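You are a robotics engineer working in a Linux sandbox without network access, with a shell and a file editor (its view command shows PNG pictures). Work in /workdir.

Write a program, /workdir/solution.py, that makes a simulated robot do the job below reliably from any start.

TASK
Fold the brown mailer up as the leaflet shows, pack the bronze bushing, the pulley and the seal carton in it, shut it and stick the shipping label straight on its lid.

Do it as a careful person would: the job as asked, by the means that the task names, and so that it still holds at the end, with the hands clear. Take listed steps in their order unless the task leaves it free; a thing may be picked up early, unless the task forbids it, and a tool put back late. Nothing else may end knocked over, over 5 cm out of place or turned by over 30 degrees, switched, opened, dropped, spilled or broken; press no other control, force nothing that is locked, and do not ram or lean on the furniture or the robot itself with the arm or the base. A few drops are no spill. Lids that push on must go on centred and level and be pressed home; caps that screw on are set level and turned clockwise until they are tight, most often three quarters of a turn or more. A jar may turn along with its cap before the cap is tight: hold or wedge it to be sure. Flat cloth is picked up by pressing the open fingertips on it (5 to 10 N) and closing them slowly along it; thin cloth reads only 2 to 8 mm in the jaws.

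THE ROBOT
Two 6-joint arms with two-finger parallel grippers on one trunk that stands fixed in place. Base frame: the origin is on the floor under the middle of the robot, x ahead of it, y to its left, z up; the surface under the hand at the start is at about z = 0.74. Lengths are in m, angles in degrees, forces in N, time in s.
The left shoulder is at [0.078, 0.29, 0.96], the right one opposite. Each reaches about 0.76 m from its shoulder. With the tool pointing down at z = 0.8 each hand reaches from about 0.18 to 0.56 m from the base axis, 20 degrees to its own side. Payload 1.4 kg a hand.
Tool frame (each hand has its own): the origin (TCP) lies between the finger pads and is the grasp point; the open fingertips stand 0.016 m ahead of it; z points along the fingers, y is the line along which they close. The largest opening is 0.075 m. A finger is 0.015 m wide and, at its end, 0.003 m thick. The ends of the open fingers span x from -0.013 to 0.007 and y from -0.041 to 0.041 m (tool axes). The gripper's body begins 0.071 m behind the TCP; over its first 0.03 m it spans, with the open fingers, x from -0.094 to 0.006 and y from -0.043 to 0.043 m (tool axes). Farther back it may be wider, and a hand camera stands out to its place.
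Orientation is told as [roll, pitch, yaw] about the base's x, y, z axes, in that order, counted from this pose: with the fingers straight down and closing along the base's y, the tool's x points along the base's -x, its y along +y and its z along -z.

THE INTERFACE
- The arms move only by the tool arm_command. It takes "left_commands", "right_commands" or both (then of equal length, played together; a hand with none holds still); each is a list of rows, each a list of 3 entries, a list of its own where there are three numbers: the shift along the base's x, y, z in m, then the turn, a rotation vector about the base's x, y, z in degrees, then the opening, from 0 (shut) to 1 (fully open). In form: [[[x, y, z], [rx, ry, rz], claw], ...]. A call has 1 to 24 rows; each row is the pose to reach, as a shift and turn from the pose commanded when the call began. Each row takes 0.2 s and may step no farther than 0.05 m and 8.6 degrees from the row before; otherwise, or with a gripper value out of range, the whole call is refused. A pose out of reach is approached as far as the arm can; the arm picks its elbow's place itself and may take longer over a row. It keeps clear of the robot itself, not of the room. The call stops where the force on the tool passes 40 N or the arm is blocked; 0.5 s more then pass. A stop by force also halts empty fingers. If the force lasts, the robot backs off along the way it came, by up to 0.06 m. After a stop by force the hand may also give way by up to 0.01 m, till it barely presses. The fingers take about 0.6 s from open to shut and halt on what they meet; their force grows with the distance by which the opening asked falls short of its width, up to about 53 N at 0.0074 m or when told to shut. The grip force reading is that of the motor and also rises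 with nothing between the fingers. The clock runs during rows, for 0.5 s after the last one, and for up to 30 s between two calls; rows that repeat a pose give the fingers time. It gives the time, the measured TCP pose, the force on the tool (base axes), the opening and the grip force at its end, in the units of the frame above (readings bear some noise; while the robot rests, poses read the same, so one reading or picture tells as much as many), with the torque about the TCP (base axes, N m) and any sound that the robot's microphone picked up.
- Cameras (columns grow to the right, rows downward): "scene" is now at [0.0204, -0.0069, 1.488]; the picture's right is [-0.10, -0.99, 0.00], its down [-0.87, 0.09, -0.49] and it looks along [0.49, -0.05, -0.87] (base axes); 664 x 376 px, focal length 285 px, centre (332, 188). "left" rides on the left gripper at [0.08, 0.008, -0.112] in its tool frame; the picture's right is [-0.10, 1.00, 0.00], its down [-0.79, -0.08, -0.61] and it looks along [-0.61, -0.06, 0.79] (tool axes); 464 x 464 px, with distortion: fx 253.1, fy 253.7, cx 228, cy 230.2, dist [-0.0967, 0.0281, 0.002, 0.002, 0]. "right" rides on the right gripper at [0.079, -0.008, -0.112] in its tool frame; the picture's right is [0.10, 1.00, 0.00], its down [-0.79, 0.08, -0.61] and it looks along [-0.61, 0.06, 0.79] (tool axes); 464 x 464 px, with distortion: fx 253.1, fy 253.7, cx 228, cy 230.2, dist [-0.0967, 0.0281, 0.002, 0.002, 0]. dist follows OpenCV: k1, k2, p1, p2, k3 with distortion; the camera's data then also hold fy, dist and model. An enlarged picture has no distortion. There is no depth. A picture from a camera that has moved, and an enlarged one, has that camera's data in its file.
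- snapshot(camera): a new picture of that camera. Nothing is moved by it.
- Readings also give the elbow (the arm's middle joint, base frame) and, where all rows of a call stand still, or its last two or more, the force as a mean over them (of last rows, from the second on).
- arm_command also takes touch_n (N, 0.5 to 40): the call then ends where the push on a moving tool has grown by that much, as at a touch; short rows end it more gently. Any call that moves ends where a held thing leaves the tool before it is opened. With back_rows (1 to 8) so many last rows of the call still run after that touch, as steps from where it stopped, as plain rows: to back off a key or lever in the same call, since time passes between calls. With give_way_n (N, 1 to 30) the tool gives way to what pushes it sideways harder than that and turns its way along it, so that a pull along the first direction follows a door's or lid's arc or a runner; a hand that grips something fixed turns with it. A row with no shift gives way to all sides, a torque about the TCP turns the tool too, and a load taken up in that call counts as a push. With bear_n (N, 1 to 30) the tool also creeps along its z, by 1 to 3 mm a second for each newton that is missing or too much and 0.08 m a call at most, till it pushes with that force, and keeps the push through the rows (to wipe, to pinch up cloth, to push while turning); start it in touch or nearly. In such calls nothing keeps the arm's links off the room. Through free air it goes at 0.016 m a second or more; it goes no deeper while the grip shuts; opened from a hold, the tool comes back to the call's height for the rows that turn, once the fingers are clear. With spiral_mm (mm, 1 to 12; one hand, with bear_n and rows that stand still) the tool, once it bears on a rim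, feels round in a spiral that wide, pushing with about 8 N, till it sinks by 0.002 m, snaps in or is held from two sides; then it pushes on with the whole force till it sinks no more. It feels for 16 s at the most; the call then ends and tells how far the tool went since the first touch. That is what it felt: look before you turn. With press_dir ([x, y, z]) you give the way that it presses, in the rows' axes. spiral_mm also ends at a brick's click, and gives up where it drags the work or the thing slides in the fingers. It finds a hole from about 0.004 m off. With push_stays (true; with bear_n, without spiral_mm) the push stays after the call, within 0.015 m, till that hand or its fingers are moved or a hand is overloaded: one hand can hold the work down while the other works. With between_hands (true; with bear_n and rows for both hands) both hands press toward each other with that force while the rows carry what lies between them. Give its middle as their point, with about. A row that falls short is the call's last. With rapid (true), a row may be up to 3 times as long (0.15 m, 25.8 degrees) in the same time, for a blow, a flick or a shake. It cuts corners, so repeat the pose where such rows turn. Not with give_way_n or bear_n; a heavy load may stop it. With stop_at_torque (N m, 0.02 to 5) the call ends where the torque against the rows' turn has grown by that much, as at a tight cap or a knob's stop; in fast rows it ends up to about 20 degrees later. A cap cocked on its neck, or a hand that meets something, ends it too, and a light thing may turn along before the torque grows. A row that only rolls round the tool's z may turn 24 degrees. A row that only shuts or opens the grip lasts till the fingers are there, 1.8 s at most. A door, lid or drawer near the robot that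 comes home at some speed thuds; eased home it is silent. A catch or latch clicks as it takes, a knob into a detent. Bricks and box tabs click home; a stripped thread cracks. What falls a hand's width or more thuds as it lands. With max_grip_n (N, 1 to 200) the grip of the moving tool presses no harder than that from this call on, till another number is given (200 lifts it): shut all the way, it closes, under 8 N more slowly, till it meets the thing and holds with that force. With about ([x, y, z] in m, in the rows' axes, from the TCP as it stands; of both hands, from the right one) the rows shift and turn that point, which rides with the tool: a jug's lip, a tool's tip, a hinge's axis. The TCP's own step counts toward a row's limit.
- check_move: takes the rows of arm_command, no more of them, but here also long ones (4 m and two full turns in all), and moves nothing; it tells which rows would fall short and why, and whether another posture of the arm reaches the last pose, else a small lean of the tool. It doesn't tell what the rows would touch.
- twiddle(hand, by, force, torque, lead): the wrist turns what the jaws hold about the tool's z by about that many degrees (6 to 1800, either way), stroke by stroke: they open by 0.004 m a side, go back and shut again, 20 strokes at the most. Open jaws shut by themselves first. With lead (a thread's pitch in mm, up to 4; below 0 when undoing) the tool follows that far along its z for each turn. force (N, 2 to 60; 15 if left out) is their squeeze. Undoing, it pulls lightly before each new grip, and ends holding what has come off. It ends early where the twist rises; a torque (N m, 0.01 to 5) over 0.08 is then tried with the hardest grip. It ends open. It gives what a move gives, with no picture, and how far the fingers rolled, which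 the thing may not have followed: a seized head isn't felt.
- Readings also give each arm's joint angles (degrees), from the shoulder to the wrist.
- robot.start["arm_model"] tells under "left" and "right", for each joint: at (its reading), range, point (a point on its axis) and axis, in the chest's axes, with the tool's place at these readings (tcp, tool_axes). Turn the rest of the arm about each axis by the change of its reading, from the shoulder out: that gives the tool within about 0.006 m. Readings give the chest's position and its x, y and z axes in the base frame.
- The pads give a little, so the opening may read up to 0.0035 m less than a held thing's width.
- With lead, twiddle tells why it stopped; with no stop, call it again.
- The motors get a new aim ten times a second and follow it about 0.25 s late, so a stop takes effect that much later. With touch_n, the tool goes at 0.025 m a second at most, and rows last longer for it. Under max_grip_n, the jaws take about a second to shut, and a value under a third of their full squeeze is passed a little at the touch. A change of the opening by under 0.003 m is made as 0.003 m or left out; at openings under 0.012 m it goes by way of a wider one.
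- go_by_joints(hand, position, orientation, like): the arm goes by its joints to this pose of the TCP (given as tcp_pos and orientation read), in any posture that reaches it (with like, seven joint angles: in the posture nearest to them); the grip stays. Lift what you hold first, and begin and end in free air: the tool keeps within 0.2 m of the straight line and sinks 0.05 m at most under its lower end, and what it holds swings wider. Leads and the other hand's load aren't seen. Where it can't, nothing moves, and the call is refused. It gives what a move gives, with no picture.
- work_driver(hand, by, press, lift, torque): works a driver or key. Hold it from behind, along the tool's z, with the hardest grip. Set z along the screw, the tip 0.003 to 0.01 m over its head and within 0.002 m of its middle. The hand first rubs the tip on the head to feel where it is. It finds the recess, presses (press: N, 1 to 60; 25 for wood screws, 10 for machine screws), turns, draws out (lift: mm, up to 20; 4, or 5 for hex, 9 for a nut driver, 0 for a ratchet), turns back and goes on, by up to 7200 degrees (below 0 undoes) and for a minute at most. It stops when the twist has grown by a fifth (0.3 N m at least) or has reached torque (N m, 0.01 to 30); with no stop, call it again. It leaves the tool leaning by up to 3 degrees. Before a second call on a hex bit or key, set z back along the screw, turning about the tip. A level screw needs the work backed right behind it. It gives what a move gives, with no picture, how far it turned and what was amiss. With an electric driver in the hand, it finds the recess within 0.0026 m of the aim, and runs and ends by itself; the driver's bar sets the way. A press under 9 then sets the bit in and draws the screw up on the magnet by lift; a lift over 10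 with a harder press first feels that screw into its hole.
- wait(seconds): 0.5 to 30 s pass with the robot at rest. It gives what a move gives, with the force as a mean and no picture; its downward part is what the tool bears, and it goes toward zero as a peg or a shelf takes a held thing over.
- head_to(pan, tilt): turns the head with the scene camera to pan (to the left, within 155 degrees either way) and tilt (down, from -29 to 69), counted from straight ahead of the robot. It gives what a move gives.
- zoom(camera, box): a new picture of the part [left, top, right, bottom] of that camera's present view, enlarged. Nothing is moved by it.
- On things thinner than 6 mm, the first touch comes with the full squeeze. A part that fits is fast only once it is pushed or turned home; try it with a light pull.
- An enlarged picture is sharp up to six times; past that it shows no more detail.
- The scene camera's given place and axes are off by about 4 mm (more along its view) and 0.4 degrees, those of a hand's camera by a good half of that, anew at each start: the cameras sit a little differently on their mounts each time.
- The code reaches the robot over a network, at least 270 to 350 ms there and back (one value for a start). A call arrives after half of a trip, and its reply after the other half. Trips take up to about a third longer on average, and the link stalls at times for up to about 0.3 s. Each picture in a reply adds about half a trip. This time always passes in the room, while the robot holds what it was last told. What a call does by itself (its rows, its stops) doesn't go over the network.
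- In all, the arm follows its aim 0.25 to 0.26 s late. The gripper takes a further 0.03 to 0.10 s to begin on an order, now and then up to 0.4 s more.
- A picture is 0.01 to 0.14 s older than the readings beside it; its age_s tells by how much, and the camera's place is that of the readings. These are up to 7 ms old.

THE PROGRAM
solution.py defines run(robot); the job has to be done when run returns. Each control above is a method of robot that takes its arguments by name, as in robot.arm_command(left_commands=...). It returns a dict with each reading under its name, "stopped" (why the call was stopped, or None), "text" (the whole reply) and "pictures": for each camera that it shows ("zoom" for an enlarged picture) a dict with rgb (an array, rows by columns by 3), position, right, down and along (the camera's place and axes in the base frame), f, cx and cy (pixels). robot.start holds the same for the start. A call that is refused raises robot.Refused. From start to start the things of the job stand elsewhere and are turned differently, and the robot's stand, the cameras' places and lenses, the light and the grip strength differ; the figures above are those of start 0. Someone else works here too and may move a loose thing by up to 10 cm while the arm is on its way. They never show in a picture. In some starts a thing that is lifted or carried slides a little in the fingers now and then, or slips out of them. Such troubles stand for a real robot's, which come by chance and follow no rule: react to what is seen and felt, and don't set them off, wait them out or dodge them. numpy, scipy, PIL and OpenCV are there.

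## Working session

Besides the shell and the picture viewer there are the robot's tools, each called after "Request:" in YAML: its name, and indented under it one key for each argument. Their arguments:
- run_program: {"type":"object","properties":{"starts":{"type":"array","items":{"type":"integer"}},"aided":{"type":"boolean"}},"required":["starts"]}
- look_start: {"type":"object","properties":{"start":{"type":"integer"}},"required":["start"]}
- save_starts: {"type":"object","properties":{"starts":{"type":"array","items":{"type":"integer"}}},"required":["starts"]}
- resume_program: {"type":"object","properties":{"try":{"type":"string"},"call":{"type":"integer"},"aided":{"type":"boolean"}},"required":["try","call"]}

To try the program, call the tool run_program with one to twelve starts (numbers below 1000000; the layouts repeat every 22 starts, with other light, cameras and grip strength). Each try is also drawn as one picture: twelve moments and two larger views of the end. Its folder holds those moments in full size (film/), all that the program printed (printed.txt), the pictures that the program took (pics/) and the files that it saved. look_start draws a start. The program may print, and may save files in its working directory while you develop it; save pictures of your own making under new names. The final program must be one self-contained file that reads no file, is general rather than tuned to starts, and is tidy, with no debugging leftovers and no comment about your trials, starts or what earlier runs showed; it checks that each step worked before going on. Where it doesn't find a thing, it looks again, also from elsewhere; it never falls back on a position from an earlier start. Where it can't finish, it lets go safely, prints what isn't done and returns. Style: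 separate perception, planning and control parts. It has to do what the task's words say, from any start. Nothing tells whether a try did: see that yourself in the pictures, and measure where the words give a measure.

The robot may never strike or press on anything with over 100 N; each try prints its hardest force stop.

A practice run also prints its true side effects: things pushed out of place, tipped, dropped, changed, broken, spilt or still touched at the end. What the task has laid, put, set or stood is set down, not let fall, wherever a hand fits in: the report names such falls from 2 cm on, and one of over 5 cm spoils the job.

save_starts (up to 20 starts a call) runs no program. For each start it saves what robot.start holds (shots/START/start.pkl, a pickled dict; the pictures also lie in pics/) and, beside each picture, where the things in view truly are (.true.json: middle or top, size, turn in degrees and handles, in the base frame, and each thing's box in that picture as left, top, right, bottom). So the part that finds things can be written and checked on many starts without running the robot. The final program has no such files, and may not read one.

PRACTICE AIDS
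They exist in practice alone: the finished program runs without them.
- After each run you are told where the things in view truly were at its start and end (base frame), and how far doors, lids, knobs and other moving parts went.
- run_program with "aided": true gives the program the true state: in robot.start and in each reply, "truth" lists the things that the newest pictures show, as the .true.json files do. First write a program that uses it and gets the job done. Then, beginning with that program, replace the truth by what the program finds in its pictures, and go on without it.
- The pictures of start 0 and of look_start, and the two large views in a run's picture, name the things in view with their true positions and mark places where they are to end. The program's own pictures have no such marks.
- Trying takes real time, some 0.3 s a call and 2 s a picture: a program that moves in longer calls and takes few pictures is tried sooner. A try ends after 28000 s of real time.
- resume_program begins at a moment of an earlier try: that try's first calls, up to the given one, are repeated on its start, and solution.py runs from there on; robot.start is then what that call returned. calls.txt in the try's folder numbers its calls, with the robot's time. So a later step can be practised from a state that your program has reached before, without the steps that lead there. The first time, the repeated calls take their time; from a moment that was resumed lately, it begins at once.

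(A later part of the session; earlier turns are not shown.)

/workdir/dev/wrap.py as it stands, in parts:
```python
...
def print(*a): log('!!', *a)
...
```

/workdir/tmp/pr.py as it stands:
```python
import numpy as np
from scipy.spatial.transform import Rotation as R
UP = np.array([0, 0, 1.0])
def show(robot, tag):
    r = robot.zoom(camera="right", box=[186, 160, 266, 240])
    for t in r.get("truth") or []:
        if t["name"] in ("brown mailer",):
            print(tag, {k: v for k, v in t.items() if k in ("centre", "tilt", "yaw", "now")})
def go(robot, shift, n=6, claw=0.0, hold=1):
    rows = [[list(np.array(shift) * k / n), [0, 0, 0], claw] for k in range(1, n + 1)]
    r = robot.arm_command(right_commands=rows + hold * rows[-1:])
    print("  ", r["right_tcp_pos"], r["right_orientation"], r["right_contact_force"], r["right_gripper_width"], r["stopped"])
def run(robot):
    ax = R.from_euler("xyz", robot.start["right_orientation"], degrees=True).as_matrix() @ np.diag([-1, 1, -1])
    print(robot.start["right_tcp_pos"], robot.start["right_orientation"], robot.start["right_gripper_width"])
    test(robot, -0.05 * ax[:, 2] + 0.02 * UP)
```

Request:
resume_program:
  try: "134_start710"
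  call: 249
  aided: true

```text
start 710: the program ran to its end; ended at 563 s after 7 calls; force stops 1, the hardest at 40 N; side effects: none; picture: runs/143_start710/film.png
truly, at the start (base frame, m): brown mailer middle [0.545, 0.022, 0.741], turned 80.0 degrees; bronze bushing middle [0.336, 0.26, 0.749], turned -6.0 degrees; brown mailer inside top [0.541, 0.022, 0.743], turned 80.0 degrees; pulley middle [0.624, 0.362, 0.748], turned 3.0 degrees; seal carton middle [0.437, 0.252, 0.748], turned 59.0 degrees; shipping label middle [0.448, -0.389, 0.815], turned -59.0 degrees; brown mailer left lid wing middle [0.365, -0.054, 0.741], turned to 0.0 degrees (shut 90.0, open 0.0); brown mailer tuck flap middle [0.307, 0.063, 0.741], turned to -0.0 degrees (shut 90.0, open 0.0); brown mailer lid middle [0.383, 0.05, 0.741], turned to -0.0 degrees (shut 90.0, open 0.0); brown mailer left back ear middle [0.446, -0.075, 0.741], turned to 0.0 degrees (shut 90.0, open 0.0); brown mailer back wall middle [0.463, 0.036, 0.741], turned to -0.0 degrees (shut 90.0, open 0.0); brown mailer left wall top middle [0.518, -0.136, 0.741], turned to -0.0 degrees (shut 90.0, open 0.0); brown mailer left outer wall middle [0.524, -0.102, 0.741], turned to -0.0 degrees (shut 90.0, open 0.0); brown mailer left inner wall middle [0.512, -0.169, 0.741], turned to -0.0 degrees (shut 90.0, open 0.0); brown mailer right lid wing middle [0.401, 0.153, 0.741], turned to 0.0 degrees (shut 90.0, open 0.0); brown mailer right back ear middle [0.484, 0.146, 0.741], turned to 0.0 degrees (shut 90.0, open 0.0)
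truly, at the end (base frame, m): brown mailer middle [0.379, 0.024, 0.741], turned -59.0 degrees; bronze bushing middle [0.495, 0.501, 0.749], turned 44.0 degrees; brown mailer inside top [0.382, 0.026, 0.743], turned -59.0 degrees; pulley middle [0.321, 0.532, 0.748], turned 85.0 degrees; seal carton middle [0.408, 0.531, 0.748], turned 162.0 degrees; brown mailer front wall middle [0.31, -0.017, 0.754], turned to 23.4 degrees (shut 90.0, open 0.0); brown mailer back wall middle [0.422, 0.05, 0.773], turned to 92.6 degrees (shut 90.0, open 0.0); brown mailer lid middle [0.429, 0.055, 0.853], turned to -14.7 degrees (shut 90.0, open 0.0); brown mailer right front ear middle [0.369, -0.113, 0.753], turned to -0.1 degrees (shut 90.0, open 0.0); brown mailer right outer wall middle [0.443, -0.083, 0.742], turned to 0.3 degrees (shut 90.0, open 0.0); brown mailer right lid wing middle [0.483, -0.036, 0.853], turned to 1.1 degrees (shut 90.0, open 0.0); brown mailer right back ear middle [0.489, -0.035, 0.772], turned to -38.5 degrees (shut 90.0, open 0.0); brown mailer left front ear middle [0.253, 0.08, 0.753], turned to 0.0 degrees (shut 90.0, open 0.0); brown mailer right wall top middle [0.461, -0.113, 0.742], turned to -0.2 degrees (shut 90.0, open 0.0); brown mailer tuck flap middle [0.432, 0.056, 0.929], turned to 26.2 degrees (shut 90.0, open 0.0); brown mailer left lid wing middle [0.375, 0.144, 0.853], turned to 1.4 degrees (shut 90.0, open 0.0)
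truly, parts that move: brown mailer left lid wing turns from 90 (shut) to 0 (open) degrees: 0 at the start, 0 to 6.7 on the way, 1.4 at the end; brown mailer tuck flap turns from 90 (shut) to 0 (open) degrees: -0 at the start, -0 to 54 on the way, 26.2 at the end; brown mailer lid turns from 90 (shut) to 0 (open) degrees: -0 at the start, -36.4 to 13.5 on the way, -14.7 at the end; brown mailer left back ear turns from 90 (shut) to 0 (open) degrees: 0 at the start, -63.4 to 0.1 on the way, -35.5 at the end; brown mailer back wall turns from 90 (shut) to 0 (open) degrees: -0 at the start, -0 to 158 on the way, 92.6 at the end; brown mailer left wall top turns from 90 (shut) to 0 (open) degrees: -0 at the start, -0 to 0.8 on the way, 0.8 at the end; brown mailer left outer wall turns from 90 (shut) to 0 (open) degrees: -0 at the start, -0 to 2.3 on the way, 0.6 at the end; brown mailer left inner wall turns from 90 (shut) to 0 (open) degrees: -0 at the start, -0 to 0.6 on the way, 0.6 at the end
[0.3645, -0.0152, 0.7958] [-42.6, -4.7, 134.7] 0.0
start {'centre': [0.378, 0.021, 0.785], 'yaw': -60.0, 'tilt': 13}
   [0.3749, -0.0025, 0.7648] [-41.9, -4.6, 134.6] [0.1, -2.2, 1.7] 0.0 None
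low {'centre': [0.379, 0.024, 0.741], 'yaw': -59.0, 'tilt': 0}
   [0.3755, -0.0023, 0.7654] [-42.0, -4.7, 134.6] [-1.1, -1.1, 1.5] 0.022 None
opened {'centre': [0.379, 0.024, 0.741], 'yaw': -59.0, 'tilt': 0}
   [0.3661, -0.0141, 0.7991] [-43.1, -4.7, 134.6] [0.9, 2.3, -2.6] 0.022 None
lifted {'centre': [0.379, 0.024, 0.741], 'yaw': -59.0, 'tilt': 0}
```

```bash
cd /workdir && cp old/final_141.py solution.py && python3 -c "import solution; print(solution.run)"; grep -c "^def run" solution.py; grep -c "truth" solution.py; diff old/final_139.py solution.py | grep -c '^>'; tail -3 solution.py
```

```text
<function run at 0x7f747993fe20>
1
0
9
            print(f"Stopped: {trouble}. Not done: {', '.join(name for name, _ in steps[number:])}.")
            return
    print("The mailer is folded, packed, shut and labelled.")
```

```bash
cd /workdir && (cat tmp/pr.py; cat <<'EOF'
def test(robot, away):
    show(robot, "start")
    go(robot, 0 * away, 1, 0.0, 3)
    show(robot, "still shut")
    go(robot, 0 * away, 1, 0.3, 3)
    show(robot, "opened")
EOF
) > solution.py
```

```text
(no output)
```

Request:
resume_program:
  try: "134_start710"
  call: 249
  aided: true

```text
start 710: the program ran to its end; ended at 560 s after 5 calls; force stops 0; side effects: none; picture: runs/144_start710/film.png
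truly, at the start (base frame, m): brown mailer middle [0.545, 0.022, 0.741], turned 80.0 degrees; bronze bushing middle [0.336, 0.26, 0.749], turned -6.0 degrees; brown mailer inside top [0.541, 0.022, 0.743], turned 80.0 degrees; pulley middle [0.624, 0.362, 0.748], turned 3.0 degrees; seal carton middle [0.437, 0.252, 0.748], turned 59.0 degrees; shipping label middle [0.448, -0.389, 0.815], turned -59.0 degrees; brown mailer left lid wing middle [0.365, -0.054, 0.741], turned to 0.0 degrees (shut 90.0, open 0.0); brown mailer tuck flap middle [0.307, 0.063, 0.741], turned to -0.0 degrees (shut 90.0, open 0.0); brown mailer lid middle [0.383, 0.05, 0.741], turned to -0.0 degrees (shut 90.0, open 0.0); brown mailer left back ear middle [0.446, -0.075, 0.741], turned to 0.0 degrees (shut 90.0, open 0.0); brown mailer back wall middle [0.463, 0.036, 0.741], turned to -0.0 degrees (shut 90.0, open 0.0); brown mailer left wall top middle [0.518, -0.136, 0.741], turned to -0.0 degrees (shut 90.0, open 0.0); brown mailer left outer wall middle [0.524, -0.102, 0.741], turned to -0.0 degrees (shut 90.0, open 0.0); brown mailer left inner wall middle [0.512, -0.169, 0.741], turned to -0.0 degrees (shut 90.0, open 0.0); brown mailer right lid wing middle [0.401, 0.153, 0.741], turned to 0.0 degrees (shut 90.0, open 0.0); brown mailer right back ear middle [0.484, 0.146, 0.741], turned to 0.0 degrees (shut 90.0, open 0.0)
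truly, at the end (base frame, m): brown mailer middle [0.355, 0.029, 0.741], turned -49.0 degrees; bronze bushing middle [0.495, 0.501, 0.749], turned 44.0 degrees; brown mailer inside top [0.358, 0.032, 0.743], turned -49.0 degrees; pulley middle [0.321, 0.532, 0.748], turned 85.0 degrees; seal carton middle [0.408, 0.531, 0.748], turned 162.0 degrees; shipping label middle [0.448, -0.389, 0.815], turned -59.0 degrees; brown mailer front wall middle [0.294, -0.023, 0.754], turned to 23.2 degrees (shut 90.0, open 0.0); brown mailer back wall middle [0.395, 0.064, 0.773], turned to 87.1 degrees (shut 90.0, open 0.0); brown mailer right front ear middle [0.368, -0.107, 0.753], turned to -0.1 degrees (shut 90.0, open 0.0); brown mailer right outer wall middle [0.436, -0.065, 0.742], turned to 0.1 degrees (shut 90.0, open 0.0); brown mailer lid middle [0.409, 0.076, 0.852], turned to -16.5 degrees (shut 90.0, open 0.0); brown mailer right back ear middle [0.476, -0.008, 0.771], turned to -38.4 degrees (shut 90.0, open 0.0); brown mailer right lid wing middle [0.477, -0.004, 0.852], turned to 1.1 degrees (shut 90.0, open 0.0); brown mailer right wall top middle [0.459, -0.092, 0.742], turned to -0.0 degrees (shut 90.0, open 0.0); brown mailer left front ear middle [0.221, 0.063, 0.753], turned to 0.0 degrees (shut 90.0, open 0.0); brown mailer tuck flap middle [0.419, 0.085, 0.926], turned to 26.0 degrees (shut 90.0, open 0.0)
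truly, parts that move: brown mailer left lid wing turns from 90 (shut) to 0 (open) degrees: 0 at the start, 0 to 0 on the way, 0 at the end; brown mailer tuck flap turns from 90 (shut) to 0 (open) degrees: -0 at the start, -0 to 26 on the way, 26 at the end; brown mailer lid turns from 90 (shut) to 0 (open) degrees: -0 at the start, -16.5 to -0 on the way, -16.5 at the end; brown mailer left back ear turns from 90 (shut) to 0 (open) degrees: 0 at the start, 0 to 0 on the way, 0 at the end; brown mailer back wall turns from 90 (shut) to 0 (open) degrees: -0 at the start, -0 to 93.3 on the way, 87.1 at the end; brown mailer left wall top turns from 90 (shut) to 0 (open) degrees: -0 at the start, -0 to -0 on the way, -0 at the end; brown mailer left outer wall turns from 90 (shut) to 0 (open) degrees: -0 at the start, -0 to 2.3 on the way, 2.3 at the end; brown mailer left inner wall turns from 90 (shut) to 0 (open) degrees: -0 at the start, -0 to -0 on the way, -0 at the end
[0.3645, -0.0152, 0.7958] [-42.6, -4.7, 134.7] 0.0
start {'centre': [0.378, 0.021, 0.785], 'yaw': -60.0, 'tilt': 13}
   [0.3643, -0.0153, 0.7958] [-42.6, -4.7, 134.7] [1.5, 1.5, -1.3] 0.0 None
still shut {'centre': [0.378, 0.021, 0.785], 'yaw': -60.0, 'tilt': 13}
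   [0.3635, -0.0168, 0.7947] [-42.4, -4.7, 134.6] [1.4, 1.3, -2.1] 0.022 None
opened {'centre': [0.355, 0.029, 0.741], 'yaw': -49.0, 'tilt': 0}
```

```bash
cd /workdir && cp old/final_141.py solution.py && python3 -B -c "import solution; print(solution.run)"; rm -rf __pycache__; cmp solution.py old/final_141.py && echo restored; grep -c "^def run" solution.py; grep -c "truth" solution.py
```

```text
<function run at 0x7fbb6ccc3e20>
restored
1
0
```

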